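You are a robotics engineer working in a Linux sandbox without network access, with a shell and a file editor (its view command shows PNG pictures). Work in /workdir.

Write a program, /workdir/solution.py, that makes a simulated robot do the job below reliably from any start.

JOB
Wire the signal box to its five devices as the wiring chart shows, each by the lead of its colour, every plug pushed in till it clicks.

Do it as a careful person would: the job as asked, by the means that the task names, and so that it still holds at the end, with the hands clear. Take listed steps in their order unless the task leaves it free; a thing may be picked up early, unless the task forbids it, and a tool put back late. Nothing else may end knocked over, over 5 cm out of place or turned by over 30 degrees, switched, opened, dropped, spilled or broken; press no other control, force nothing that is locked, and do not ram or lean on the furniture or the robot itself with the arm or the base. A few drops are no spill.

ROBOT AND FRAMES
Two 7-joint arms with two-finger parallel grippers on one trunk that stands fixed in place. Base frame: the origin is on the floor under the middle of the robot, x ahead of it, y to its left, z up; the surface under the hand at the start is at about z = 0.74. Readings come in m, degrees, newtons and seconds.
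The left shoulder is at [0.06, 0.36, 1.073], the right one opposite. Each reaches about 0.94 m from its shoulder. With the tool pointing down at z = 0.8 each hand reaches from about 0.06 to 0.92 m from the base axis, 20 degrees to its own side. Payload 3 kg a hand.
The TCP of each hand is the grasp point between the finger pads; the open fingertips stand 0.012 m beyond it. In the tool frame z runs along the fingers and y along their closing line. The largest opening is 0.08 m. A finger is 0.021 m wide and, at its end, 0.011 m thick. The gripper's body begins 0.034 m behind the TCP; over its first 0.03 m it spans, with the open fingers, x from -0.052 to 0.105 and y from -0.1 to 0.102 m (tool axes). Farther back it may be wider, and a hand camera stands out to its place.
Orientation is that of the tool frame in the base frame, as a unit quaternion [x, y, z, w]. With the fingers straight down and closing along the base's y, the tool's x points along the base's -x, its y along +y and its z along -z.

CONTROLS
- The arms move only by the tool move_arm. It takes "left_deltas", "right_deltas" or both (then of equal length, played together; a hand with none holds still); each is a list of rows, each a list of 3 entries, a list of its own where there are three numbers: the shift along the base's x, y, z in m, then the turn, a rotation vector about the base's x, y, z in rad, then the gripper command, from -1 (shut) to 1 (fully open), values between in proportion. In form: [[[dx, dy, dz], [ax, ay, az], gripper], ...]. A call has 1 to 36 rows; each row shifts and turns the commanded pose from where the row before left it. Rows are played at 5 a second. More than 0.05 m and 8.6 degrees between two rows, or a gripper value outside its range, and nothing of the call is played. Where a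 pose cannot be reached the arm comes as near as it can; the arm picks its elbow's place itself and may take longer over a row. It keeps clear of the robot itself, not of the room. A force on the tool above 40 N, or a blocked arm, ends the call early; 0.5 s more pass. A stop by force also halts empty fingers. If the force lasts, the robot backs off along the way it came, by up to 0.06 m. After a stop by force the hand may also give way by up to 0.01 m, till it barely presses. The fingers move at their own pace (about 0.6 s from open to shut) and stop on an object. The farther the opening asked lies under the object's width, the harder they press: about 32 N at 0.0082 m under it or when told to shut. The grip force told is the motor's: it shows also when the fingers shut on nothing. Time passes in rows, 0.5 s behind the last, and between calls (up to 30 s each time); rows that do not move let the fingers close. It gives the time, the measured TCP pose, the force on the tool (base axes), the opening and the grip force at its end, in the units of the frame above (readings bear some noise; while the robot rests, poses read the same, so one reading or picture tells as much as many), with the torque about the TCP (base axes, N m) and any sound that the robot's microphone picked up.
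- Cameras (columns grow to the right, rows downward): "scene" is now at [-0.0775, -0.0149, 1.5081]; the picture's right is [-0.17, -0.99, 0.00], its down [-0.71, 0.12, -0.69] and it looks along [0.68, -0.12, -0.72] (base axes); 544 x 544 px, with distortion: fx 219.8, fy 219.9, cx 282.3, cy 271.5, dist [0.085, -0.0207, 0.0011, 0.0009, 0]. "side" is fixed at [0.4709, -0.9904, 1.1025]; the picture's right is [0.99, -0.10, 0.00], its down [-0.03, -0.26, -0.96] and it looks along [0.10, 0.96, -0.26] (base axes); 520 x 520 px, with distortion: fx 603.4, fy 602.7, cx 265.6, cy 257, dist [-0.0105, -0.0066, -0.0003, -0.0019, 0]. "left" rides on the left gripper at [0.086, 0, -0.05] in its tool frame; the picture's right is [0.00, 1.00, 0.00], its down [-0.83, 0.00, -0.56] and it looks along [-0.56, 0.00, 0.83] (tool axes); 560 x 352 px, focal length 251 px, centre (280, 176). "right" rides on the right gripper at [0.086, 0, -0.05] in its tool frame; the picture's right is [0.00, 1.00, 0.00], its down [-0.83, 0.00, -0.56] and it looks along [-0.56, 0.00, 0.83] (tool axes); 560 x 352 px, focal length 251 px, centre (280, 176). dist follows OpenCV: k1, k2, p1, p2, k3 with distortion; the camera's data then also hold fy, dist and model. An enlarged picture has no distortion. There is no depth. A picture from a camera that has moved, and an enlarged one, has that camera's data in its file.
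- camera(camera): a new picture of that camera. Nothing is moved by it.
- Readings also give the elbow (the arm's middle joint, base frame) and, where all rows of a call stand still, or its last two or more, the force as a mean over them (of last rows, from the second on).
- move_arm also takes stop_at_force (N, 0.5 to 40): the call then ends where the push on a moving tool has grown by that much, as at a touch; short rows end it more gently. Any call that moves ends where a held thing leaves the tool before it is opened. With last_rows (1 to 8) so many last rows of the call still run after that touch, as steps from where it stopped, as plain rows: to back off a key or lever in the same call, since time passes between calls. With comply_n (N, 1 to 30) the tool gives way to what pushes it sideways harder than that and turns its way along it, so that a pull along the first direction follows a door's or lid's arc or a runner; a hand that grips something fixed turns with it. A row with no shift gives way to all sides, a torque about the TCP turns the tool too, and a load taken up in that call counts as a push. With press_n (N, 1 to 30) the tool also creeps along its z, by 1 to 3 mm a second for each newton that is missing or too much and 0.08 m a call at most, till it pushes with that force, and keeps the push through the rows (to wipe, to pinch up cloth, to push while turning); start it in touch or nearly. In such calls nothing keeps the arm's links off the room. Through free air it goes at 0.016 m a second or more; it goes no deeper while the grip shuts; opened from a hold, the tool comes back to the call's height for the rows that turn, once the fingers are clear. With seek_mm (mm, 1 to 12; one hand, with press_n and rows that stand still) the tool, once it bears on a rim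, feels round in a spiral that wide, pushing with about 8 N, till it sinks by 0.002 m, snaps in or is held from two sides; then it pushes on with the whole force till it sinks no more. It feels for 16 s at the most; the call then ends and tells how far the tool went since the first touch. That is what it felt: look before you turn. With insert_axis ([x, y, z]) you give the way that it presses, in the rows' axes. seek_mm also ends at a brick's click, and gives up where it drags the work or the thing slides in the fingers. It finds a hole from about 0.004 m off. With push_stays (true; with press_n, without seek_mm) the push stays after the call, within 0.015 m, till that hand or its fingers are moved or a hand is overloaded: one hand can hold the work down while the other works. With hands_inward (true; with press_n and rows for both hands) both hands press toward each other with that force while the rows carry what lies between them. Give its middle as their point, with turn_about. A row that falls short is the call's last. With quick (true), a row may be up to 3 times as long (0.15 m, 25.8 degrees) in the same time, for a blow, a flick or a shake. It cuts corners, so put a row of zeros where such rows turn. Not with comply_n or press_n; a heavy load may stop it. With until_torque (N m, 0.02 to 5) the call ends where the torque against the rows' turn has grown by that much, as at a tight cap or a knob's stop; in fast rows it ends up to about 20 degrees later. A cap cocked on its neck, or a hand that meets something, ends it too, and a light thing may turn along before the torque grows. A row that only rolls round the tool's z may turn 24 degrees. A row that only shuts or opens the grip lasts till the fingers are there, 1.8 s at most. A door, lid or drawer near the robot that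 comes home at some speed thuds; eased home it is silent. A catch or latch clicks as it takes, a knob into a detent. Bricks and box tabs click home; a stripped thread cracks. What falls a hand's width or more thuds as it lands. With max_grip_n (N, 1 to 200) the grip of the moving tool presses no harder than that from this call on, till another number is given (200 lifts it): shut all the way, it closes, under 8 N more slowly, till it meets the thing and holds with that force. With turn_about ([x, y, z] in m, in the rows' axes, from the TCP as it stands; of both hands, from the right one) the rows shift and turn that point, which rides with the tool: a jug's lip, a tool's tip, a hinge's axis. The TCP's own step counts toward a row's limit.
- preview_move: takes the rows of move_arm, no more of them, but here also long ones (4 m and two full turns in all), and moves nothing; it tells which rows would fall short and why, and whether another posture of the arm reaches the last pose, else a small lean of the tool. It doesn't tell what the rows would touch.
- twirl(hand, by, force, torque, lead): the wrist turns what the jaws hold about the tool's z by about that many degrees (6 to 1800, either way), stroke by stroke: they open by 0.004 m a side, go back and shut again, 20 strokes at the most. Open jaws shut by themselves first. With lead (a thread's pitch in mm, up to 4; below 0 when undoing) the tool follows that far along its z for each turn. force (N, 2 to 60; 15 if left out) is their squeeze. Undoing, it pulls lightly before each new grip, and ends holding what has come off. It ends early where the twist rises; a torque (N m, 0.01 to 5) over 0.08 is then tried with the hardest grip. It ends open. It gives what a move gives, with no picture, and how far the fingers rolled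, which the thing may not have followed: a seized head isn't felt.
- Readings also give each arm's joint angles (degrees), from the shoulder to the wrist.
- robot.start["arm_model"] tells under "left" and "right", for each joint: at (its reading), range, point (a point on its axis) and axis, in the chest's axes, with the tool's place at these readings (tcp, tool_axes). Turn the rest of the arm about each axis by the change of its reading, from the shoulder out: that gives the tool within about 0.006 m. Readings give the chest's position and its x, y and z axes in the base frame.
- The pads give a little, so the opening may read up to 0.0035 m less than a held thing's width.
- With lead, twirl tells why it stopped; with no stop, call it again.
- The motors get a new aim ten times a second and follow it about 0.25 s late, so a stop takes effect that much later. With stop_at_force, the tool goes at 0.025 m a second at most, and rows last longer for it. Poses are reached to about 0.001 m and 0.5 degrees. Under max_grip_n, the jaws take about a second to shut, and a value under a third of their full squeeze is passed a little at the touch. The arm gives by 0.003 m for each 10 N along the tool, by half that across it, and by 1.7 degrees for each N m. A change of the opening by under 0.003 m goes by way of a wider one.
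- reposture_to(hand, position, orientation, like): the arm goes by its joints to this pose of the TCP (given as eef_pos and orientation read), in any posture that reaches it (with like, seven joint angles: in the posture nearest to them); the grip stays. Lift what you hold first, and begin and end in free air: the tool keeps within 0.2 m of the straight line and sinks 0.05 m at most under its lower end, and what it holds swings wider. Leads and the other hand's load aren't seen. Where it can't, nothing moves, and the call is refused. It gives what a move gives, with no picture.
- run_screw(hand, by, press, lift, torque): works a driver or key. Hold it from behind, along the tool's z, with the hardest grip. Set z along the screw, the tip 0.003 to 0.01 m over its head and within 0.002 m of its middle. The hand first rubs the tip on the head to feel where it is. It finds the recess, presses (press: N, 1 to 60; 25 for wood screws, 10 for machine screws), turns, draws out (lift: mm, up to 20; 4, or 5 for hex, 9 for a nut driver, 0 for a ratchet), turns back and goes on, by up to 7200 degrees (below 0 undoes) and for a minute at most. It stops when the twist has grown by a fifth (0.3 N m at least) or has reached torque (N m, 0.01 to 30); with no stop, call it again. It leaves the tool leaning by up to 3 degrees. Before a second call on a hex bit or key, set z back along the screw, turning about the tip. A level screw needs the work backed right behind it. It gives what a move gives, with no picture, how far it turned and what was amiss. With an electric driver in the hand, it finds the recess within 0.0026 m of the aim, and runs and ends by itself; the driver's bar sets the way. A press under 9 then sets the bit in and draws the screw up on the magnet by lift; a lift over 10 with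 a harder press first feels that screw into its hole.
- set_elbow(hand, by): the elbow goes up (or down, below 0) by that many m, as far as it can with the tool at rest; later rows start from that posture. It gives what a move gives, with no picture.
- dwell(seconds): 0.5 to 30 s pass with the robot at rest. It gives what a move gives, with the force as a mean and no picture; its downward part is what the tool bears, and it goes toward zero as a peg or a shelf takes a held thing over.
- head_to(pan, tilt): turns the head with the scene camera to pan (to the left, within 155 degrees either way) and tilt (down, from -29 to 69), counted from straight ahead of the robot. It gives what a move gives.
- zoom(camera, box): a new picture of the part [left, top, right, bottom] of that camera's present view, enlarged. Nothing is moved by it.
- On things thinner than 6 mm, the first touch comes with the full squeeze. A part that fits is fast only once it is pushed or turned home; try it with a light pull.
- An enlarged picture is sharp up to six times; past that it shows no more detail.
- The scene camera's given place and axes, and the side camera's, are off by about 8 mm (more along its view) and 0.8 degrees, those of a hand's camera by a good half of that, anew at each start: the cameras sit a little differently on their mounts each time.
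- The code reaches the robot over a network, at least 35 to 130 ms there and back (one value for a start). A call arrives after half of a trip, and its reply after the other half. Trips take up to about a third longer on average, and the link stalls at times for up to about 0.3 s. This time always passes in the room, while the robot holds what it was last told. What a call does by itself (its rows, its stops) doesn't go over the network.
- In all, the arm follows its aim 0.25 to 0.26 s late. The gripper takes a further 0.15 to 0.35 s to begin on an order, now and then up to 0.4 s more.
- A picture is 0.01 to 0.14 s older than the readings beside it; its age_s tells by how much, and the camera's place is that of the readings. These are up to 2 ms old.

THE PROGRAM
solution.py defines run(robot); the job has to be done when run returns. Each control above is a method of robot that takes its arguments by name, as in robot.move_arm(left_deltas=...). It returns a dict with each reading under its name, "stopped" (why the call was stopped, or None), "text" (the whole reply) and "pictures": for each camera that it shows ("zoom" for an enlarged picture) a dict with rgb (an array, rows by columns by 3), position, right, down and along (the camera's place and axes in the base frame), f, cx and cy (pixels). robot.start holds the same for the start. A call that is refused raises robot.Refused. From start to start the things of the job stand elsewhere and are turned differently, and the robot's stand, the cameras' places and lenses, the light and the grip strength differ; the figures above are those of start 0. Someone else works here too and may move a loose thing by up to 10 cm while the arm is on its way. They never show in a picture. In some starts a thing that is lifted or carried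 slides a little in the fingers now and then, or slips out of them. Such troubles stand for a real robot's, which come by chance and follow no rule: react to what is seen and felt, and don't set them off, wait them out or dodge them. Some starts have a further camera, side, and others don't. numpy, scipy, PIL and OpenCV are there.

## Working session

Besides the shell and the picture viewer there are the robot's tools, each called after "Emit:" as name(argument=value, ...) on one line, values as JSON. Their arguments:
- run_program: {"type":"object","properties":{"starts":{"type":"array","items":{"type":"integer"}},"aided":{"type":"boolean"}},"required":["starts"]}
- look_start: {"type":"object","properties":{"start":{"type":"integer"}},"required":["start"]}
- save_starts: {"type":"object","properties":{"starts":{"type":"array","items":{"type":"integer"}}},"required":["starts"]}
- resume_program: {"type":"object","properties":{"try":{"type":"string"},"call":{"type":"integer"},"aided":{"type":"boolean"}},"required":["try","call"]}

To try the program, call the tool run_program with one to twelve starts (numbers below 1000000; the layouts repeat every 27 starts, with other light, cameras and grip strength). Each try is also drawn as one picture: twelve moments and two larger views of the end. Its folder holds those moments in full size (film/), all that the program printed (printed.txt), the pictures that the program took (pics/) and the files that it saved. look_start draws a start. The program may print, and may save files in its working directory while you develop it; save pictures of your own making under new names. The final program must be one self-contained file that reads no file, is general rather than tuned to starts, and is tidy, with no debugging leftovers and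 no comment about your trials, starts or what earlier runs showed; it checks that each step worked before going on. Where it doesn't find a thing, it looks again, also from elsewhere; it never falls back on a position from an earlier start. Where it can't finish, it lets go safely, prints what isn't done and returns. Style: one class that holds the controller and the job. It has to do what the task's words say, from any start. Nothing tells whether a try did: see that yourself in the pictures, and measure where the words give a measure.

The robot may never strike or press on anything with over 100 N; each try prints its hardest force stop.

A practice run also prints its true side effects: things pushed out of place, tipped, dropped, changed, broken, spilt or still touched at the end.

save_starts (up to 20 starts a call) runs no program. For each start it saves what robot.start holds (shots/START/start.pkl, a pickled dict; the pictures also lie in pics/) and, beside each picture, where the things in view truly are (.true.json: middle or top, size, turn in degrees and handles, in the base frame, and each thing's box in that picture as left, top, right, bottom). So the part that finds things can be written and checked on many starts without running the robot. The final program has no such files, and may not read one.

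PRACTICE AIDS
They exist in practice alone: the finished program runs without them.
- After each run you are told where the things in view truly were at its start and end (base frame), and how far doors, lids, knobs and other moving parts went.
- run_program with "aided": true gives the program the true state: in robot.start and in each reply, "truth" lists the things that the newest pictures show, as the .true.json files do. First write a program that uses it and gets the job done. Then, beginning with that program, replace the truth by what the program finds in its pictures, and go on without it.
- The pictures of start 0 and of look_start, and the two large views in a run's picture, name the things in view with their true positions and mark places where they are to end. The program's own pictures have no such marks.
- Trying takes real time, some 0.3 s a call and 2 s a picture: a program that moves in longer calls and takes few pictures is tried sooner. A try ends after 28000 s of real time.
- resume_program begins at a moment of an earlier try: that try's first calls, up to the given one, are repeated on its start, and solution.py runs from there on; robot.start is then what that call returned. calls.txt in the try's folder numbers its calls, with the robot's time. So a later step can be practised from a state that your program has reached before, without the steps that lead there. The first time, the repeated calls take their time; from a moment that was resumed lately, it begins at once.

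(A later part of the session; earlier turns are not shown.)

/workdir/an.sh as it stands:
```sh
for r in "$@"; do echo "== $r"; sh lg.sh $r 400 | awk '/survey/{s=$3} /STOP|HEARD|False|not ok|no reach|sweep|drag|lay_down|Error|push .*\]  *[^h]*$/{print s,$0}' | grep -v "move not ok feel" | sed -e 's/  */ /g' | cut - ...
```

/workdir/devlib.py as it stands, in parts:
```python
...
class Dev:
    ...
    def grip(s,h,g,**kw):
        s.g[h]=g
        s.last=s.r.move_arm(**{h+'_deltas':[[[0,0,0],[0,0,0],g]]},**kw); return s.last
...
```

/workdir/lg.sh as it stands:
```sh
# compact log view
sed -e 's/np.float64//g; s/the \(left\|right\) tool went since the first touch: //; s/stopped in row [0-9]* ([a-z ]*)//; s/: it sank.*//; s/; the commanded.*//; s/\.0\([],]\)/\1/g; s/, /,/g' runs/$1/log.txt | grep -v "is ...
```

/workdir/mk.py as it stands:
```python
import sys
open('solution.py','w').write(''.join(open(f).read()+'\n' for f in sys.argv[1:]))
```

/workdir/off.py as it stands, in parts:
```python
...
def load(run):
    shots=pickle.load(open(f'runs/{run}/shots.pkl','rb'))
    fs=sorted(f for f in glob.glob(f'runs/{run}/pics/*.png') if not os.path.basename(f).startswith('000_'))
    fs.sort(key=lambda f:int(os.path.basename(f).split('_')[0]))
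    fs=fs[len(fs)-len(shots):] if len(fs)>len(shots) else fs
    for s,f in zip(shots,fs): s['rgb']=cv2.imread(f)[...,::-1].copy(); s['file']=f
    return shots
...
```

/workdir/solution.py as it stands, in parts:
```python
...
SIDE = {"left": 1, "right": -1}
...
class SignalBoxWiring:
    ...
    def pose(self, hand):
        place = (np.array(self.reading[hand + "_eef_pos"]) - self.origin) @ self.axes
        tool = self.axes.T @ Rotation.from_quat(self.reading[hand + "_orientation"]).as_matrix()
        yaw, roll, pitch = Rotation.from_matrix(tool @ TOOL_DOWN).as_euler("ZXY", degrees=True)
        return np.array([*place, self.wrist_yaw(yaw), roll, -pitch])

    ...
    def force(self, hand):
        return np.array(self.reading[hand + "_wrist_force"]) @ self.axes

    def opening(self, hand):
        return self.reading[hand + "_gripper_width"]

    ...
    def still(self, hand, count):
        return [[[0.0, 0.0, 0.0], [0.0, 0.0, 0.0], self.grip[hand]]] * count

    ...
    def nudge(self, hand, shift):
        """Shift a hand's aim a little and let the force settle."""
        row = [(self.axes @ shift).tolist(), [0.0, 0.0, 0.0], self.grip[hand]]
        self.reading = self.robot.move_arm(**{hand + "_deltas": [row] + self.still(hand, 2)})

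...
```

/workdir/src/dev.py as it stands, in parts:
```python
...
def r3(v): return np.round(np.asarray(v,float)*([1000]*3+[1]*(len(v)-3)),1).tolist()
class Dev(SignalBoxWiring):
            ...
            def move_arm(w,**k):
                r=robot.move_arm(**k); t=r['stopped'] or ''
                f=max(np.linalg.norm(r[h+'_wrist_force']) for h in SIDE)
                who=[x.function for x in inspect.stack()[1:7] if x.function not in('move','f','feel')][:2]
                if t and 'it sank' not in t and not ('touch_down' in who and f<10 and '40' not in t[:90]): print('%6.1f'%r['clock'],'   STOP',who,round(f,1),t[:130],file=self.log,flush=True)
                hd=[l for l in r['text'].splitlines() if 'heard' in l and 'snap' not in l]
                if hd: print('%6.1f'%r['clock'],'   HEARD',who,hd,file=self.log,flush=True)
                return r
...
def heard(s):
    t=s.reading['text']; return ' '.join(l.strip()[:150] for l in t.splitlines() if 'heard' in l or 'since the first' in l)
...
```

```bash
cd /workdir && sh an.sh 010_start14 010_start23 010_start26 | grep -v "STOP \['push_home','_push'\] [0-2]\."| cut -c1-150
```

```text
== 010_start14
#14 51.8 touch_down (False,'dz 10.0',0)
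#14 54.4 move not ok sweep {'left': [0.3,-0.1,-7,-0,-0.1,0.3]} 
#14 56.7 touch_down (False,'dz 4.6',0)
#14 59.1 sweep ('left',[-18.7,80.9,15.6,0,0,30],[-42.2,0,0])
#16 84.1 sweep ('right',[-36.5,-83.5,14.9,0,0,20],[-100.1,0,0])
#18 111.3 drag ('right',[-110.2,-200.1,12,-67.9,0,0],[-78.3,45.2,0])
#20 116.0 no reach {'right': ([-55.3,79.4,15.6,30,0,30],[-94.4,56.8,15.6,30,0,30])}
#20 127.3 STOP ['sweep','try_shift'] 0.9 : the force on the tool changed by as much as was asked
#20 127.3 sweep ('left',[-55.3,79.4,15.6,30,0,30],[-39.1,-22.6,0])
#22 141.8 STOP ['sweep','try_shift'] 0.7 : the force on the tool changed by as much as was asked
#22 141.8 sweep ('right',[-53.4,61.8,15.6,30,0,30],[-39.6,-22.9,0])
#24 156.8 STOP ['sweep','try_shift'] 1.4 : the force on the tool changed by as much as was asked
#24 156.8 sweep ('left',[-56.5,118.9,15.6,30,0,30],[-38,-22,0])
#26 161.2 no reach {'right': ([-38.6,49.2,14.9,0,0,20],[-128,49.2,14.9,0,0,20])}
#26 178.5 sweep ('left',[-38.6,49.2,14.9,0,0,20],[-89.4,0,0])
#32 243.4 pick_up ([2.24,24,0.045,0.005],False,0.0451)
#32 244.9 move not ok withdraw {'right': [-1.4,-0.2,-8,0.3,-0.2,-0.4]} 
#35 260.4 touch_down (False,'dz 19.7',0)
#35 263.3 move not ok sweep {'right': [0.7,0.5,-15,0.2,0.1,0.2]} 
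#35 265.4 touch_down (False,'dz 4.8',0)
#35 269.6 sweep ('right',[-64.6,-168.3,14.9,30,0,20],[-74.4,-43,0])
#41 386.9 push [0.0057,0.0006,0.0032] None [-26.7,-174.2,51,0,-1.3,25.2] [-6.8,2.2,-0.1]
#41 399.9 push [0.0085,-0.0005,0.0038] 
#41 403.6 push_home (False,(-0.1748),[-4.2,0.4,3.8,0,-0.1,-0.3],0.0153)
#41 405.0 STOP ['carry','lay_down'] 3.3 : the force on the tool changed by as much as was asked
#41 405.0 carry (False,0.0153,[-1.5,-0.5,2.9])
#41 406.1 STOP ['lay_down','plug_in'] 6.2 : the force on the tool changed by as much as was asked
#41 408.2 lay_down ('right',[-165,-134.4,15.3,0,0,25])
#45 436.4 drag ('right',[-86.6,-173.1,12,10.8,0,0],[-76.6,0,0])
#51 480.6 no reach {'right': ([-116.3,135.1,15.3,46.5,0,25],[-21,-91.9,46.8,0,0,25])}
#63 652.4 STOP ['push_home','_push'] 3.7 : the force on the tool changed by as much as was asked
#63 661.6 push [0.0046,0.0002,0] heard: snap None [-27.8,-344.4,47.9,-0.3,-0.1,24.8] [-9.8,-2,-0.4]
#63 670.6 move not ok withdraw {'right': [94.6,0.4,-87.5,-0.1,-0.2,0.6]} 
#63 671.5 move not ok travel {'left': [-108,329.9,17.5,-0.3,0.3,16.1],'right': [106.5,-72.6,-224.9,-0.6,-0.2,43]} 
#63 673.1 move not ok travel {'left': [-97.1,295.1,16.7,-0.3,0.3,14.3],'right': [104.5,-72.3,-222.9,0,-0.2,43]} 
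#75 775.7 no reach {'right': ([-262.7,-237.1,15.3,-96.8,0,25],[-21,92,46.8,0,0,25])}
== 010_start23
#14 50.6 sweep ('left',[-25.8,45.3,15.6,0,0,30],[-67.2,0,0])
#16 76.9 drag ('right',[-116.7,-150,12,-58,0,0],[-61.9,35.7,0])
#18 98.8 sweep ('right',[-74.1,-254.6,14.9,-30,0,20],[-60.8,35.1,0])
#24 164.0 STOP ['carry','plug_in'] 7.1 : the force on the tool changed by as much as was asked
#24 164.0 carry (False,0.0039,[0.6,-0.4,7.1])
#24 169.4 carry (False,0.0039,[0.6,-0.4,-1])
#24 173.8 lay_down ('right',[-190,-187.8,15.3,0,0,25])
#27 192.8 touch_down (False,'dz 5.6',0)
#27 197.5 touch_down (False,'dz 5.1',0)
#27 199.8 STOP ['sweep','try_shift'] 2.3 : the force on the tool changed by as much as was asked
#27 200.6 sweep ('right',[-140.1,-153.5,14.9,60,0,-20],[28,48.6,0])
#29 215.8 touch_down (False,'dz 29.8',0.0)
#29 215.8 pick_up ([0,0,0.034,0],False,0.034)
#36 292.9 push [0.006,0.0004,0.0027] 
#36 316.9 push [0.0054,0.0003,-0.0031] None [-17.8,-259.2,51.1,0.2,0.9,23.2] [-7.5,1.2,-1.4]
#36 320.4 push_home (False,(-0.2596),[5.9,0.2,-1.7,0.4,0.9,-1.5],0.0153)
#36 321.8 STOP ['carry','lay_down'] 7.3 : the force on the tool changed by as much as was asked
#36 321.8 carry (False,0.0153,[-7.2,-0.8,-0.5])
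#36 323.1 STOP ['lay_down','plug_in'] 7.6 : the force on the tool changed by as much as was asked
#36 324.6 lay_down ('right',[-190,-259.4,15.3,0,0,25])
#40 349.7 STOP ['drag','try_shift'] 1.1 : the force on the tool changed by as much as was asked
#40 350.8 drag ('right',[-88.1,-246.2,12,-39.5,0,0],[-76.3,0,0])
#70 666.4 no reach {'right': ([-281.2,-229.5,15.3,-103.5,0,25],[-21,92.1,46.8,0,0,25])}
== 010_start26
#14 51.6 sweep ('left',[-26.1,50.9,15.6,0,0,30],[-85.8,0,0])
#16 72.5 sweep ('right',[-22.1,-327.7,15.6,0,0,30],[-56.3,0,0])
#18 95.3 sweep ('right',[-36,-171.6,14.9,0,0,20],[-61.8,0,0])
#20 111.9 touch_down (False,'dz 10.6',0)
#20 116.7 touch_down (False,'dz 6.7',0)
#20 119.6 sweep ('right',[-113.8,-173.8,14.9,60,0,20],[-29.6,-51.3,0])
#26 189.5 STOP ['drag','try_shift'] 3.7 : the force on the tool changed by as much as was asked
#26 190.7 drag ('right',[-129.7,-21.4,12,82.5,0,0],[-63,0,0])
#28 207.8 STOP ['touch_down','sweep'] 1.8 : the force on the tool passed its limit at 40 N (the readings are from after the stop); the commande
#28 212.5 sweep ('right',[-137.7,-128.7,14.9,60,0,20],[-29.8,-51.6,0])
#30 237.8 drag ('right',[-164.7,-104.9,12,73.3,0,0],[40.1,69.5,0])
#32 255.2 touch_down (False,'dz 5.8',0)
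#32 259.9 touch_down (False,'dz 6.1',0)
#32 262.8 STOP ['sweep','try_shift'] 1.4 : the force on the tool changed by as much as was asked
#32 263.5 sweep ('right',[-146.7,-79.3,14.9,60,0,-20],[45,78,0])
#34 289.8 STOP ['carry','plug_in'] 3.2 : the force on the tool changed by as much as was asked
#34 289.8 carry (False,0.0149,[-2.9,-0.7,-1.2])
#34 298.3 STOP ['lay_down','plug_in'] 1.5 : the force on the tool changed by as much as was asked
#34 299.4 lay_down ('right',[-125,-1.6,15.3,0,0,25])
#37 344.7 push [0.0065,0.0002,0.0023] 
#37 367.7 push [0.0045,0.0002,-0.0012] None [-17,-174.7,48,-0.1,-0.9,25.4] [-9.6,-0.8,0.9]
#37 370.1 push_home (False,(-0.1748),[7.7,0.2,-0.5,-0.1,-0.9,0.4],0.0156)
#37 371.2 STOP ['carry','lay_down'] 1.4 : the force on the tool changed by as much as was asked
#37 371.2 carry (False,0.0155,[-1.1,0,0.8])
#37 372.3 STOP ['lay_down','plug_in'] 0.9 : the force on the tool changed by as much as was asked
#37 373.4 lay_down ('right',[-150,-174.7,15.3,0,0,25])
#45 430.4 touch_down (False,'dz 6.9',0)
#45 438.4 drag ('right',[-101.7,-142.1,12,-21.2,0,0],[-79.2,0,0])
#47 461.8 STOP ['drag','try_shift'] 0.7 : the force on the tool changed by as much as was asked
#47 462.8 drag ('right',[-123.6,-137.3,12,-17.7,0,0],[-82.3,0,0])
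#57 578.2 STOP ['drag','try_shift'] 1.6 : the force on the tool changed by as much as was asked
#57 583.8 drag ('right',[-82.1,-173,12,-13.2,0,0],[-61.6,35.5,0])
#59 605.7 STOP ['sweep','try_shift'] 6.1 : the force on the tool changed by as much as was asked
#59 606.6 sweep ('right',[-63.4,-225.1,14.9,30,0,20],[-82.6,-47.7,0])
#61 628.9 drag ('right',[-106.3,-228.4,12,-20.5,0,0],[-20.1,34.9,0])
#63 645.6 touch_down (False,'dz 5.9',0)
#63 650.3 touch_down (False,'dz 5.8',0)
#63 654.4 sweep ('right',[-69.8,-297.2,14.9,30,0,20],[-76.8,-44.4,0])
#69 713.8 pick_up ([0.8,0,0.034,0.005],False,0.0341)
#69 715.1 move not ok withdraw {'left': [-3.5,-0.9,-5.1,-0.1,0.5,0.1]} 
#84 895.6 push [0.0056,-0.0001,0.0028] 
#84 921.1 push [0.0035,-0.0001,-0.0004] None [-18,174.9,50.4,0.7,-1.2,24.5] [-6.9,9.8,-11.3]
#84 932.6 is_fast (False,[-24.8,168,59,-0.1,-1.6,25.7],[-0.1,0.2,-0.3])
#84 932.6 push_home (False,(0.1753),[0.3,-7.3,10,-0.1,-1.6,0.7],0.0162)
#84 945.7 STOP ['lay_down','plug_in'] 0.9 : the force on the tool changed by as much as was asked
#84 947.1 lay_down ('left',[-220,168,15.3,0,0,25])
#92 994.2 no reach {'right': ([-257.3,-186.6,15.3,221.3,0,25],[-21,92.2,46.8,0,0,25])}
#92 994.2 no reach {'left': ([-257.3,-186.6,15.3,221.3,0,25],[-21,92.2,46.8,0,0,25])}
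#92 994.2 no reach {'right': ([-257.3,-186.6,15.3,209.3,0,25],[-20.9,92.2,46.8,0,0,25])}
#92 994.2 no reach {'left': ([-257.3,-186.6,15.3,209.3,0,25],[-20.9,92.2,46.8,0,0,25])}
```

```bash
cd /workdir && cat > res.py <<'EOF'
# res.py run time exp.py : builds solution.py for a resume at the last call ending <= time
import sys,pickle,subprocess
run,t,exp=sys.argv[1],float(sys.argv[2]),sys.argv[3]
calls=[l.split() for l in open(f'runs/{run}/calls.txt') if l[0].isdigit()]
c=[c for c in calls if float(c[1])<=t+0.01][-1]
S=[s for s in pickle.load(open(f'runs/{run}/shots.pkl','rb')) if s['clock']<=t+0.01]
J0=pickle.load(open('shots/0/start.pkl','rb'))
open('tmp/st.py','w').write(f'''
STATE=pickle.loads({pickle.dumps(S[-1]['state'])!r}); LOC=pickle.loads({pickle.dumps(S[-1].get('loc'))!r})
def resumed(robot):
    d=Dev(robot)
    for k,v in STATE.items(): setattr(d,k,v)
    for h in SIDE: d.grip[h]=-1.0 if d.reading[h+'_finger_force']>5 else 2*d.opening(h)/0.08-1
    return d
def truth(d,hand,colour):
    d.reading=dict(d.reading); r=d.robot.camera(camera=hand); p=d.pose(hand)
    T=[t for t in r['truth'] if t['name']==colour+' plug'] if isinstance(r['truth'],list) else [t for t in r['truth']['things'] if t['name']==colour+' plug']
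    if not T: return None
    t=min(T,key=lambda t:np.linalg.norm((np.array(t['centre'])-d.origin)@d.axes-p[:3]))
    return r3((np.array(t['centre'])-d.origin)@d.axes),t.get('yaw'),t.get('tilt')
''')
subprocess.run(f'python3 mk.py src/[a-z]_*.py src/dev.py tmp/st.py {exp}',shell=True)
print('call',c)
EOF
cat > x1.py <<'EOF'
def run(robot):
    d=resumed(robot); h='left'; c=LOC['colour']
    def show(tag): print(tag,r3(d.pose(h)),d.force(h).round(1),np.round(d.reading[h+'_ft_torque'],2),heard(d)[-60:],(d.reading['stopped'] or '')[:70],truth(d,h,c))
    print(LOC['y'],r3(LOC['held'][0])); show('start')
    ax=d.axes[:,0].tolist()
    try:
        for n in (8,15,20):
            d.reading=robot.move_arm(left_deltas=d.still(h,8),press_n=n,comply_n=2,insert_axis=ax); show('press+comply %d'%n)
    except robot.Refused as e: print(e)
    d.reading=robot.move_arm(left_deltas=d.still(h,5),press_n=20,seek_mm=4,insert_axis=ax); show('seek')
    for n in (20,28):
        d.reading=robot.move_arm(left_deltas=d.still(h,8),press_n=n,comply_n=2,insert_axis=ax); show('press+comply %d'%n)
    for i in range(14):
        d.nudge(h,[-0.0007,0,0]); show('pull')
EOF
python3 res.py 010_start20 100.8 x1.py
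```

```text
call ['56', '100.8', 's', 'move_arm']
```

```bash
cd /workdir && ls && cat b.sh && wc -l src/*.py && cat src/a_head.py src/b_motion.py src/c_camera.py
```

```text
__pycache__
an.sh
b.sh
ba0.py
bak
devlib.py
e1.py
lg.sh
mk.py
mont.py
off.py
pics
pv.py
rect0.py
res.py
runs
shots
solution.py
src
start0
t1.py
t2.py
t3.py
t4.py
t5.py
t6.py
t7.py
tmp
v.py
x1.py
python3 mk.py src/[a-z]_*.py src/dev.py ${1:-e1.py} && python3 -m py_compile solution.py
  110 src/a_head.py
  131 src/b_motion.py
   68 src/c_camera.py
  233 src/d_fixture.py
   68 src/dev.py
  159 src/e_table.py
   63 src/f_survey.py
  180 src/g_plan.py
  117 src/h_act.py
   64 src/i_job.py
 1193 total
"""Wire the signal box to its five devices as the wiring chart shows.

Lengths are in metres. A pose is [x, y, z, yaw, roll, pitch] of a TCP in the
bench frame: origin on the table under the box's middle port, x into the socket
face, y to the left, z up. Angles are in degrees; at zero the fingers point
down and close along y, and pitch leans them forward.
"""
import functools
import math
from collections import namedtuple

import cv2
import numpy as np
from scipy import ndimage, optimize
from scipy.spatial.transform import Rotation

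SIDE = {"left": 1, "right": -1}
TABLE_Z = 0.74

# Robot
TOOL_DOWN = np.diag([-1.0, 1.0, -1.0])
FULL_OPENING = 0.08
LENS_PLACE = np.array([0.086, 0.0, -0.05])
LENS_AXES = np.array([[0.0, 1.0, 0.0], [-0.8276, 0.0, -0.5613], [-0.5613, 0.0, 0.8276]]).T
LENS_F, PICTURE_W, PICTURE_H = 251.1, 560, 352
ABOVE_FINGERS = [75, 0, 485, 258]
WRIST_STOP = 119.0
# Boxes in the tool frame as (x, y, z) ranges; a finger's y counts from its pad
FINGER_BOXES = (((-0.0105, 0.0105), (0.0, 0.014), (-0.02, 0.012)), ((-0.0105, 0.0105), (0.0, 0.026), (-0.034, -0.02)))
HAND_BOXES = (
    ((-0.016, 0.016), (-0.105, 0.105), (-0.045, -0.034)),
    ((-0.023, 0.023), (-0.105, 0.105), (-0.092, -0.045)),
    ((-0.052, -0.03), (-0.016, 0.016), (-0.085, -0.045)),
    ((0.073, 0.092), (-0.012, 0.012), (-0.062, -0.049)),
    ((0.02, 0.111), (-0.012, 0.012), (-0.08, -0.071)),
)

# Fixture
SOCKET_Z = 0.04
SOCKET_RADIUS = 0.0047
BOX_WIDTH, BOX_HEIGHT = 0.24, 0.086
DEVICE_WIDTH, DEVICE_HEIGHT = 0.062, 0.076
LABEL_Z = (0.058, 0.072)
DEVICE_TOP, TOP_SET_BACK = 0.145, 0.008

# Plug: (rear end, front end, rear radius, front radius) of each part, along the axis from the middle of its body
PLUG_PARTS = {
    "cable": (-0.033, -0.0235, 0.0026, 0.0026),
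    "boot": (-0.0235, -0.012, 0.0032, 0.0054),
    "body": (-0.012, 0.012, 0.009, 0.009),
    "collar": (0.012, 0.021, 0.0086, 0.0086),
    "pin": (0.021, 0.0335, 0.0044, 0.0044),
}
PLUG_Z = 0.0085
PIN_TIP, COLLAR_FACE, BOOT_END = PLUG_PARTS["pin"][1], PLUG_PARTS["collar"][1], PLUG_PARTS["boot"][0]

CABLE_HEIGHT, PLUG_HEIGHT = 0.005, 0.018
LEAD_LENGTH = 0.48

# Handling
GRASP_PITCH = 25.0
GRASP_STATION = -0.0035
PINCH_OPENING = 0.018
HELD_WIDTH = (0.0125, 0.0175)
CARRY_Z, CARRY_X, CLEAR_Z = 0.072, -0.125, 0.17
TOUCH_FORCE, PUSH_FORCE, PULL_FORCE, DRAG_FORCE = 4.0, 20.0, 3.0, 12.0

# Map of the table
CELL = 0.001
MAP_X, MAP_Y = np.arange(-0.42, 0.02, CELL), np.arange(-0.64, 0.5, CELL)

# Hues as (log red/green, log blue/green), counted from the hue of the table's wood
LEAD_HUES = {
    "red": (0.83, 0.18),
    "yellow": (0.04, -0.88),
    "green": (-0.87, -0.22),
    "blue": (-0.58, 0.77),
    "white": (-0.14, 0.23),
}
BOX_HUE = (-0.73, 0.36)


Grasp = namedtuple("Grasp", "cost skew opening tips")
Shift = namedtuple("Shift", "cost pose opening stroke")


class CannotFinish(Exception):
    """Something that the job needs cannot be found or done."""


class SignalBoxWiring:
    """Controller and job: find the sockets, read the chart, plug in every lead."""

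    def __init__(self, robot):
        self.robot = robot
        self.reading = robot.start
        self.origin = np.array([0.0, 0.0, TABLE_Z])
        self.axes = np.eye(3)
        self.grip = {hand: 1.0 for hand in SIDE}
        self.mount = {hand: np.zeros(6) for hand in SIDE}
        self.wood = {}
        self.ports = []
        self.devices = []
        self.wiring = {}
        self.seated = set()
        self.table = {}
        self.views = []
        self.free = []
        self.setbacks = []

    # ------------------------------------------------------------------ motion

    @staticmethod
    def attitude(pose):
        """The tool's axes at a pose, as columns."""
        turn = Rotation.from_euler("ZXY", [pose[3], pose[4], -pose[5]], degrees=True)
        return turn.as_matrix() @ TOOL_DOWN

    def pose(self, hand):
        place = (np.array(self.reading[hand + "_eef_pos"]) - self.origin) @ self.axes
        tool = self.axes.T @ Rotation.from_quat(self.reading[hand + "_orientation"]).as_matrix()
        yaw, roll, pitch = Rotation.from_matrix(tool @ TOOL_DOWN).as_euler("ZXY", degrees=True)
        return np.array([*place, self.wrist_yaw(yaw), roll, -pitch])

    @staticmethod
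    def wrist_yaw(yaw):
        """The same heading, counted so that turning to it does not cross the wrist's stop."""
        return (yaw + 135.0) % 360.0 - 135.0

    def force(self, hand):
        return np.array(self.reading[hand + "_wrist_force"]) @ self.axes

    def opening(self, hand):
        return self.reading[hand + "_gripper_width"]

    def rows(self, hand, path, step, turn):
        """Rows that lead a hand from where it is through the poses of a path."""
        rows, here = [], self.pose(hand)
        for goal in path:
            change = np.asarray(goal, float) - here
            count = math.ceil(max(np.linalg.norm(change[:3]) / step, np.linalg.norm(change[3:]) / turn, 1))
            for _ in range(count):
                there = here + change / count
                spin = Rotation.from_matrix(self.attitude(there) @ self.attitude(here).T).as_rotvec()
                rows.append([(self.axes @ change[:3] / count).tolist(), (self.axes @ spin).tolist(), self.grip[hand]])
                here = there
        return rows

    def still(self, hand, count):
        return [[[0.0, 0.0, 0.0], [0.0, 0.0, 0.0], self.grip[hand]]] * count

    def row_sets(self, paths, step, turn, rest=0):
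        sets = {hand: self.rows(hand, path, step, turn) for hand, path in paths.items()}
        length = max(map(len, sets.values())) + rest
        return {hand + "_deltas": rows + self.still(hand, length - len(rows)) for hand, rows in sets.items()}

    def move(self, paths, step=0.04, turn=7.5, rest=0, **options):
        """Play the hands' paths together. True if nothing stopped them and they arrived."""
        sets = self.row_sets(paths, step, turn, rest)
        for first in range(0, max(map(len, sets.values())), 36):
            self.reading = self.robot.move_arm(**{key: rows[first:first + 36] for key, rows in sets.items()}, **options)
            if self.reading["stopped"]:
                return False
        misses = [self.pose(hand) - path[-1] for hand, path in paths.items()]
        return all(np.linalg.norm(miss[:3]) < 0.006 and np.linalg.norm(miss[3:]) < 3.0 for miss in misses)

    def reaches(self, paths):
        """Whether the hands could follow these paths from where they are."""
        try:
            answer = self.robot.preview_move(**self.row_sets(paths, 0.15, 30.0))
        except self.robot.Refused:
            return False
        return "fall short" not in answer["text"]

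    def set_opening(self, hand, width):
        self.grip[hand] = 2.0 * width / FULL_OPENING - 1.0

    def jaws(self, hand, width, **options):
        self.set_opening(hand, width)
        self.reading = self.robot.move_arm(**{hand + "_deltas": self.still(hand, 1)}, **options)


    @staticmethod
    def lookout(hand):
        """The pose from which a hand's camera sees its half of the table."""
        return np.array([-0.14, -0.05 + 0.22 * SIDE[hand], 0.31, 0, 0, -18])

    def parking(self, hand):
        """A pose out of the other arm's way."""
        x, y, _ = ([0.46, 0.46 * SIDE[hand], TABLE_Z] - self.origin) @ self.axes
        return np.array([x, y, 0.33, 0, 0, 0])

    def travel(self, goals):
        """Bring hands to poses in free air; a hand without a goal gets out of the way. True if they arrived."""
        goals = {hand: goals[hand] if hand in goals else self.parking(hand) for hand in SIDE}
        for attempt in range(3):
            away = {hand: [goal] for hand, goal in goals.items() if not self.is_at(hand, goal)}
            if not away:
                return True
            if attempt == 2:
                for hand in away:
                    self.reposture(hand, goals[hand])
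            else:
                self.move(away, rest=2)
        return all(self.is_at(hand, goal) for hand, goal in goals.items())

    def is_at(self, hand, goal):
        miss = self.pose(hand) - goal
        return np.linalg.norm(miss[:3]) < 0.003 and np.linalg.norm(miss[3:]) < 2.0

    def reposture(self, hand, goal):
        """Go to a pose by the joints, in the posture most like that of the start."""
        try:
            self.reading = self.robot.reposture_to(
                hand=hand, position=(self.origin + self.axes @ goal[:3]).tolist(),
                orientation=Rotation.from_matrix(self.axes @ self.attitude(goal)).as_quat().tolist(),
                like=list(self.robot.start[hand + "_joint angles"]))
        except self.robot.Refused:
            pass

    @staticmethod
    def changed(pose, **values):
        """A copy of a pose with some of its numbers replaced."""
        names = ("x", "y", "z", "yaw", "roll", "pitch")
        return np.array([values.get(name, number) for name, number in zip(names, pose)], float)

    def feel(self, hand, *path, force=TOUCH_FORCE):
        """Go slowly through some poses, but no farther than to a touch. True if the hand touched something."""
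        self.move({hand: path}, step=0.004 if force == TOUCH_FORCE else 0.02, stop_at_force=force)
        return bool(self.reading["stopped"])

    def nudge(self, hand, shift):
        """Shift a hand's aim a little and let the force settle."""
        row = [(self.axes @ shift).tolist(), [0.0, 0.0, 0.0], self.grip[hand]]
        self.reading = self.robot.move_arm(**{hand + "_deltas": [row] + self.still(hand, 2)})

    def withdraw(self, hand):
        """Lift a hand straight up and then away from the sockets."""
        here = self.pose(hand)
        raised = self.changed(here, z=max(here[2], 0.1))
        self.move({hand: [raised, self.changed(here, x=min(here[0], CARRY_X), z=max(here[2], CLEAR_Z))]})
    # ---------------------------------------------------------------- pictures

    def picture(self, hand, box=None):
        reply = self.robot.zoom(camera=hand, box=box) if box else self.robot.camera(camera=hand)
        return dict(reply["pictures"]["zoom" if box else hand], hand=hand)

    def picture_of(self, hand, target, radius):
        """An enlarged picture that shows a ball of this radius round a point."""
        pose = self.pose(hand)
        seen = ((np.asarray(target) - pose[:3]) @ self.attitude(pose) - LENS_PLACE - LENS_AXES @ self.mount[hand][:3]) @ LENS_AXES
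        size = np.array([PICTURE_W, PICTURE_H])
        half = size / 2 * np.clip(LENS_F * radius / seen[2] / (PICTURE_H / 2), 1 / 6, 0.95)
        middle = np.clip(size / 2 + LENS_F * seen[:2] / seen[2], half, size - half)
        return self.picture(hand, [int(round(edge)) for edge in (*(middle - half), *(middle + half))])

    def viewpoint(self, target, distance, angles):
        """The pose from which the hand's camera sees a target clear of the fingers."""
        tool = self.attitude([0, 0, 0, *angles])
        sight = tool @ LENS_AXES @ [0.0, -0.14, 0.99]
        return np.array([*(np.asarray(target) - distance * sight - tool @ LENS_PLACE), *angles])

    def lens(self, view, mount=None):
        """Place and axes of a picture's camera in the bench frame, its mounting error taken out."""
        mount = self.mount[view["hand"]] if mount is None else mount
        axes = np.array([view["right"], view["down"], view["along"]]).T
        place = (view["position"] + axes @ mount[:3] - self.origin) @ self.axes
        return place, self.axes.T @ axes @ cv2.Rodrigues(mount[3:])[0]

    def project(self, view, points, lens=None):
        """Pixel indices (column, row) of points."""
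        place, axes = lens or self.lens(view)
        seen = (np.asarray(points) - place) @ axes
        return view["f"] * seen[..., :2] / np.maximum(seen[..., 2:], 1e-3) + [view["cx"] - 0.5, view["cy"] - 0.5]

    def unwarp(self, view, points):
        """The picture sampled at a grid of points, and which of them it covers."""
        pixels = self.project(view, points).astype(np.float32)
        return cv2.remap(view["rgb"], pixels, None, cv2.INTER_CUBIC, borderMode=cv2.BORDER_REPLICATE), self.covers(pixels)

    @staticmethod
    def covers(pixels, margin=0):
        return np.all((pixels >= margin) & (pixels <= np.array([PICTURE_W, PICTURE_H]) - 1 - margin), axis=-1)

    @staticmethod
    def grid(xs, ys, zs):
        """Points of an axis-aligned plane; one of the three is a single value."""
        return np.stack(np.meshgrid(xs, ys, zs, indexing="ij"), axis=-1).squeeze()

    def learn_wood(self, view):
        """Note the table's colour as this camera shows it; all hues are counted from it."""
        hue, saturation, value = cv2.split(cv2.cvtColor(view["rgb"], cv2.COLOR_RGB2HSV))
        wooden = (hue > 4) & (hue < 34) & (saturation > 30) & (saturation < 160) & (value > 60)
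        if wooden.mean() < 0.05:
            raise CannotFinish("the table is not in sight")
        self.wood[view["hand"]] = np.median(view["rgb"][wooden], axis=0)

    def hues(self, rgb, hand):
        """Hue (two numbers) and brightness of each pixel, both relative to the table."""
        level = np.log((cv2.GaussianBlur(rgb.astype(np.float32), (0, 0), 0.7) + 4) / (self.wood[hand] + 4))
        return level[..., [0, 2]] - level[..., [1]], np.exp(level.max(axis=-1))

    @staticmethod
    def likeness(hues, hue):
        """From 0 to 1: how much each pixel has this hue rather than the table's or another."""
        hue = np.array(hue) / np.dot(hue, hue)
        along, across = hues @ hue, np.abs(hues @ [-hue[1], hue[0]])
        return np.clip((along - 0.3) / 0.25, 0, 1) * np.clip((0.5 - across / np.maximum(along, 0.3)) / 0.2, 0, 1)
```

```bash
cd /workdir && cat src/h_act.py src/i_job.py src/dev.py e1.py
```

```text
    # ---------------------------------------------------------------- handling

    def come_down(self, hand, pose, opening, height):
        """Bring a hand to a height over a pose, the other one out of its way."""
        self.set_opening(hand, opening)
        return (self.travel({hand: self.changed(pose, z=CLEAR_Z)})
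                and self.move({hand: [self.changed(pose, z=pose[2] + height)]}, step=0.03, rest=2))

    def touch_down(self, hand, pose, tips=0.0):
        """Lower the fingertips to just over the table, or what lies on it; gives their height."""
        self.feel(hand, self.changed(pose, z=pose[2] + (tips or -0.002)))
        height = max(self.pose(hand)[2] - pose[2] + 0.0007, tips)
        self.move({hand: [self.changed(pose, z=pose[2] + height)]}, rest=1)
        return height

    def holds_plug(self, hand):
        return HELD_WIDTH[0] < self.opening(hand) < HELD_WIDTH[1]

    def close_look(self, hand, colour, plug):
        """A plug's place once more, from close by; None if it is no longer there."""
        view = self.picture_of(hand, plug[:3], 0.04)
        view["shades"] = self.shades(view["rgb"], hand)
        fitted, (score,) = self.fit_plug([view], colour, plug)
        return fitted if score > 0.15 and np.linalg.norm(fitted[:2] - plug[:2]) < 0.012 else None

    def pick_up(self, hand, colour, plug, grasp):
        """Take a plug from the table; gives how it sits in the hand, or None."""
        pose = self.grasp_pose(plug, grasp.skew)
        self.setbacks.append(pose)
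        if not self.come_down(hand, pose, grasp.opening, 0.05):
            return None
        plug = self.close_look(hand, colour, plug)
        if plug is None:
            return None
        pose = self.grasp_pose(plug, grasp.skew)
        self.feel(hand, self.changed(pose, z=pose[2] + 0.035))
        if self.touch_down(hand, pose, grasp.tips) > CABLE_HEIGHT + 0.005:
            return None
        self.jaws(hand, 0.0)
        if not self.holds_plug(hand):
            self.jaws(hand, grasp.opening)
            return None
        self.setbacks.pop()
        return self.hold(self.pose(hand), plug)

    def carry(self, hand, goal):
        """Carry the held plug to above a goal. True if its lead let it get there and it is still in the hand."""
        return not self.feel(hand, *self.carry_path(self.pose(hand), goal), force=DRAG_FORCE) and self.holds_plug(hand)

    def let_go(self, hand):
        self.jaws(hand, PLUG_HEIGHT + 0.01)

    def lay_down(self, hand, spot):
        """Lay the held plug on the table, at a spot or as near to it as its lead allows."""
        if self.opening(hand) > 0.003:
            self.carry(hand, spot)
            self.feel(hand, self.changed(self.pose(hand), z=spot[2] + 0.001))
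        self.let_go(hand)

    def push_home(self, hand, y, held):
        """Bring the held plug's tip to the socket at y and push it in. True if it has clicked and holds."""
        before = self.socket_pose(y, held, 0.007)
        for seek in (4, 8):
            if self.feel(hand, before, force=DRAG_FORCE):
                return False
            self.move({hand: [before]}, rest=1)
            self.feel(hand, self.socket_pose(y, held, -0.004))
            self.reading = self.robot.move_arm(**{hand + "_deltas": self.still(hand, 5)}, press_n=PUSH_FORCE, seek_mm=seek,
                                               insert_axis=self.axes[:, 0].tolist())
            clicked = "snap" in self.reading["text"] or "click" in self.reading["text"]
            if self.is_fast(hand) and clicked:
                return True
            if not self.holds_plug(hand):
                return False
        return False

    def is_fast(self, hand):
        """Try the held plug with a light pull."""
        for _ in range(10):
            pull = self.force(hand)[0]
            if pull > PULL_FORCE:
                return True
            self.nudge(hand, [min(0.00022 * pull, 0.0) - 0.0007, 0.0, 0.0])
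        return False

    def plug_in(self, hand, colour, plug, grasp, y):
        """Take a plug and put it into the socket at y; where that fails, it is left on the table."""
        held = self.pick_up(hand, colour, plug, grasp)
        if held is not None:
            if self.carry(hand, self.socket_pose(y, held, 0.008)) and self.push_home(hand, y, held):
                self.seated.add(y)
                self.let_go(hand)
            else:
                self.lay_down(hand, self.clear_spot(self.pose(hand)[1], 0.0))
        self.withdraw(hand)

    def sweep(self, hand, pose, stroke):
        """Set the shut fingers down and draw them over the table; on top of something they press till they sink."""
        goal = pose + [*stroke, 0, 0, 0]
        if not self.come_down(hand, pose - [0.012, 0, 0, 0, 0, 0], 0.0, 0.04) or self.feel(hand, pose + [0, 0, 0.025, 0, 0, 0]):
            return
        if self.touch_down(hand, pose) > 0.003:
            start = [*(0.02 * stroke / np.linalg.norm(stroke)), 0, 0, 0]
            self.move({hand: [self.pose(hand) + start]}, step=0.002, press_n=TOUCH_FORCE, insert_axis=[0.0, 0.0, -1.0])
            self.touch_down(hand, pose + start)
        self.feel(hand, self.changed(goal, z=self.pose(hand)[2]), force=DRAG_FORCE)
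        self.move({hand: [self.pose(hand) + [*(-0.01 * stroke[:2] / np.linalg.norm(stroke)), 0.015, 0, 0, 0]]})

    def drag(self, hand, pose, stroke):
        """Take a cable between the fingertips and move it over the table."""
        if not self.come_down(hand, pose, PINCH_OPENING, 0.05) or self.touch_down(hand, pose) > 0.012:
            return
        self.jaws(hand, 0.0)
        here = self.pose(hand)
        self.feel(hand, here + [0, 0, 0.015, 0, 0, 0], here + [*stroke[:2], 0.015, 0, 0, 0], force=DRAG_FORCE)
        self.feel(hand, self.changed(self.pose(hand), z=here[2] + 0.002))
        self.jaws(hand, PINCH_OPENING)
    # --------------------------------------------------------------------- job

    def errands(self):
        """Each free plug with its socket, in the order in which to try them: (colour, plug, socket's y)."""
        errands = []
        for colour in self.wiring:
            plugs, sockets = [plug for name, plug in self.free if name == colour], self.open_sockets(colour)
            if len(plugs) < len(sockets):
                continue
            for plug, y in zip(plugs, sockets):
                order = (len(sockets), -np.mean(plugs, axis=0)[0], abs(plug[1] - y))
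                errands.append((order, colour, plug, y))
        return [errand[1:] for errand in sorted(errands, key=lambda errand: errand[0])]

    def try_shift(self, colour, plug):
        for shift in self.shifts(colour, plug)[:5]:
            path = [self.changed(shift.pose, z=CLEAR_Z), shift.pose, shift.pose + [*shift.stroke, 0, 0, 0]]
            for hand in self.hands_for(shift.pose):
                if self.reaches({hand: path}):
                    self.setbacks.append(shift.pose)
                    (self.drag if shift.opening else self.sweep)(hand, shift.pose, shift.stroke)
                    self.withdraw(hand)
                    return True
        return False

    def try_plug_in(self, colour, plug, y):
        for grasp in self.grasps(plug)[:4]:
            start = self.grasp_pose(plug, grasp.skew)
            goal = self.socket_pose(y, self.hold(start, plug), -0.016)
            for hand in self.hands_for(start, goal):
                if self.can_carry(hand, start, goal):
                    self.plug_in(hand, colour, plug, grasp, y)
                    return True
        return False

    def try_hand_over(self, colour, plug, y):
        for grasp in self.grasps(plug)[:4]:
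            start = self.grasp_pose(plug, grasp.skew)
            spot = self.clear_spot((plug[1] + y) / 2, start[3] / 2)
            for hand in self.hands_for(start, spot):
                if self.can_carry(hand, start, spot):
                    if self.pick_up(hand, colour, plug, grasp) is not None:
                        self.lay_down(hand, spot)
                    self.withdraw(hand)
                    return True
        return False

    def next_step(self):
        """Do the most useful thing that the last survey allows. False if there is none."""
        for colour, plug in sorted(self.free, key=lambda item: -item[1][0]):
            if not self.seated and plug[0] > -0.08 and not self.grasps(plug) and self.try_shift(colour, plug):
                return True
        return any(self.try_plug_in(colour, plug, y) or self.try_hand_over(colour, plug, y) or self.try_shift(colour, plug)
                   for colour, plug, y in self.errands())

    def wire(self):
        self.find_box()
        self.read_chart(self.map_sockets())
        for _ in range(36):
            self.survey()
            if len(self.seated) == 10:
                return
            if not self.next_step():
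                raise CannotFinish("no way was found to the remaining plugs")


import pickle, time, traceback, inspect
def r3(v): return np.round(np.asarray(v,float)*([1000]*3+[1]*(len(v)-3)),1).tolist()
class Dev(SignalBoxWiring):
    def __init__(self, robot):
        super().__init__(robot)
        self.t0=time.time(); self.shots=[]; self.log=open('log.txt','w')
        class W:
            def __getattr__(w,k): return getattr(robot,k)
            def move_arm(w,**k):
                r=robot.move_arm(**k); t=r['stopped'] or ''
                f=max(np.linalg.norm(r[h+'_wrist_force']) for h in SIDE)
                who=[x.function for x in inspect.stack()[1:7] if x.function not in('move','f','feel')][:2]
                if t and 'it sank' not in t and not ('touch_down' in who and f<10 and '40' not in t[:90]): print('%6.1f'%r['clock'],'   STOP',who,round(f,1),t[:130],file=self.log,flush=True)
                hd=[l for l in r['text'].splitlines() if 'heard' in l and 'snap' not in l]
                if hd: print('%6.1f'%r['clock'],'   HEARD',who,hd,file=self.log,flush=True)
                return r
        self.robot=W()
    def L(self,*a):
        print('%6.1f'%self.reading['clock'],*a,file=self.log,flush=True)
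    def state(self):
        return dict(origin=self.origin,axes=self.axes,mount=self.mount,wood=dict(self.wood),ports=self.ports,devices=self.devices,wiring=self.wiring,seated=set(self.seated),setbacks=list(self.setbacks))
    def picture(self,hand,box=None):
        v=super().picture(hand,box)
        st=inspect.stack()[1:7]
        who=[f.function for f in st]
        loc={}
        for f in st:
            for k in ('colour','plug','held','y'):
                if k in f.frame.f_locals and k not in loc: loc[k]=f.frame.f_locals[k]
        self.shots.append(dict({k:x for k,x in v.items() if k!='rgb'},state=self.state(),who=who,loc=loc,pose=self.pose(hand),clock=self.reading['clock'],opening=self.opening(hand),truth=self.reading.get('truth')))
        pickle.dump(self.shots,open('shots.pkl','wb'))
        return v
    def move(self,paths,*a,**k):
        ok=super().move(paths,*a,**k)
        if not ok and not ('stop_at_force' in k and self.reading['stopped']): self.L('     move not ok',inspect.stack()[1].function,{h:r3(self.pose(h)-p[-1]) for h,p in paths.items()},(self.reading['stopped'] or '')[:110])
        return ok
def traced(name,show):
    def f(self,*a,**k):
        r=getattr(SignalBoxWiring,name)(self,*a,**k)
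        self.L(name,show(self,r,*a,**k)); return r
    setattr(Dev,name,f)
def heard(s):
    t=s.reading['text']; return ' '.join(l.strip()[:150] for l in t.splitlines() if 'heard' in l or 'since the first' in l)
traced('survey',lambda s,r,*a:'#%d seated %d '%(len(s.shots)-2,len(s.seated))+' '.join('%s(%d,%d,%d)'%(c[0],p[0]*1000,p[1]*1000,s.wrist_yaw(p[3])) for c,p in s.free)+' j3 %d %d'%(s.reading['left_joint angles'][2],s.reading['right_joint angles'][2]))
traced('reposture',lambda s,r,h,g:(h,r3(g),r3(s.pose(h)-g)))
traced('sweep',lambda s,r,h,p,l:(h,r3(p),r3(l)))
traced('drag',lambda s,r,h,p,l:(h,r3(p),r3(l)))
traced('touch_down',lambda s,r,h,p,t=0:(bool(r<t+0.003),'dz %.1f'%(1000*r),t))
traced('close_look',lambda s,r,h,c,p:(h,c,r3(p),r is not None and r3(r-p)))
traced('pick_up',lambda s,r,h,c,p,g:(np.round(g,3).tolist(),r is not None and r3(r[0]),round(s.opening(h),4)))
traced('carry',lambda s,r,h,g:(r,round(s.opening(h),4),s.force(h).round(1).tolist()))
traced('is_fast',lambda s,r,h:(r,r3(s.pose(h)),s.force(h).round(1).tolist()))
traced('push_home',lambda s,r,h,y,held:(r,round(y,4),r3(s.pose(h)-s.socket_pose(y,held,-0.0125)),round(s.opening(h),4)))
traced('lay_down',lambda s,r,h,p:(h,r3(p)))
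def _reaches(self,paths):
    r=SignalBoxWiring.reaches(self,paths)
    if not r: self.L('  no reach',{h:(r3(p[1]),r3(p[-1])) for h,p in paths.items()})
    return r
Dev.reaches=_reaches
def _fast(self,h,old=Dev.is_fast):
    self.L('  push',heard(self),self.reading['stopped'],r3(self.pose(h)),self.force(h).round(1).tolist()); return old(self,h)
Dev.is_fast=_fast

def _push(self,hand,y,held,old=Dev.push_home):
    self.picture_of(hand,self.pose(hand)[:3]+[-0.012,0,-0.008],0.03); return old(self,hand,y,held)
Dev.push_home=_push
def run(robot):
    d=Dev(robot)
    try: d.wire()
    except CannotFinish as e: print(e)
    except Exception: traceback.print_exc()
    print('seated',len(d.seated),'clock',d.reading['clock'],'real',round(time.time()-d.t0))
```

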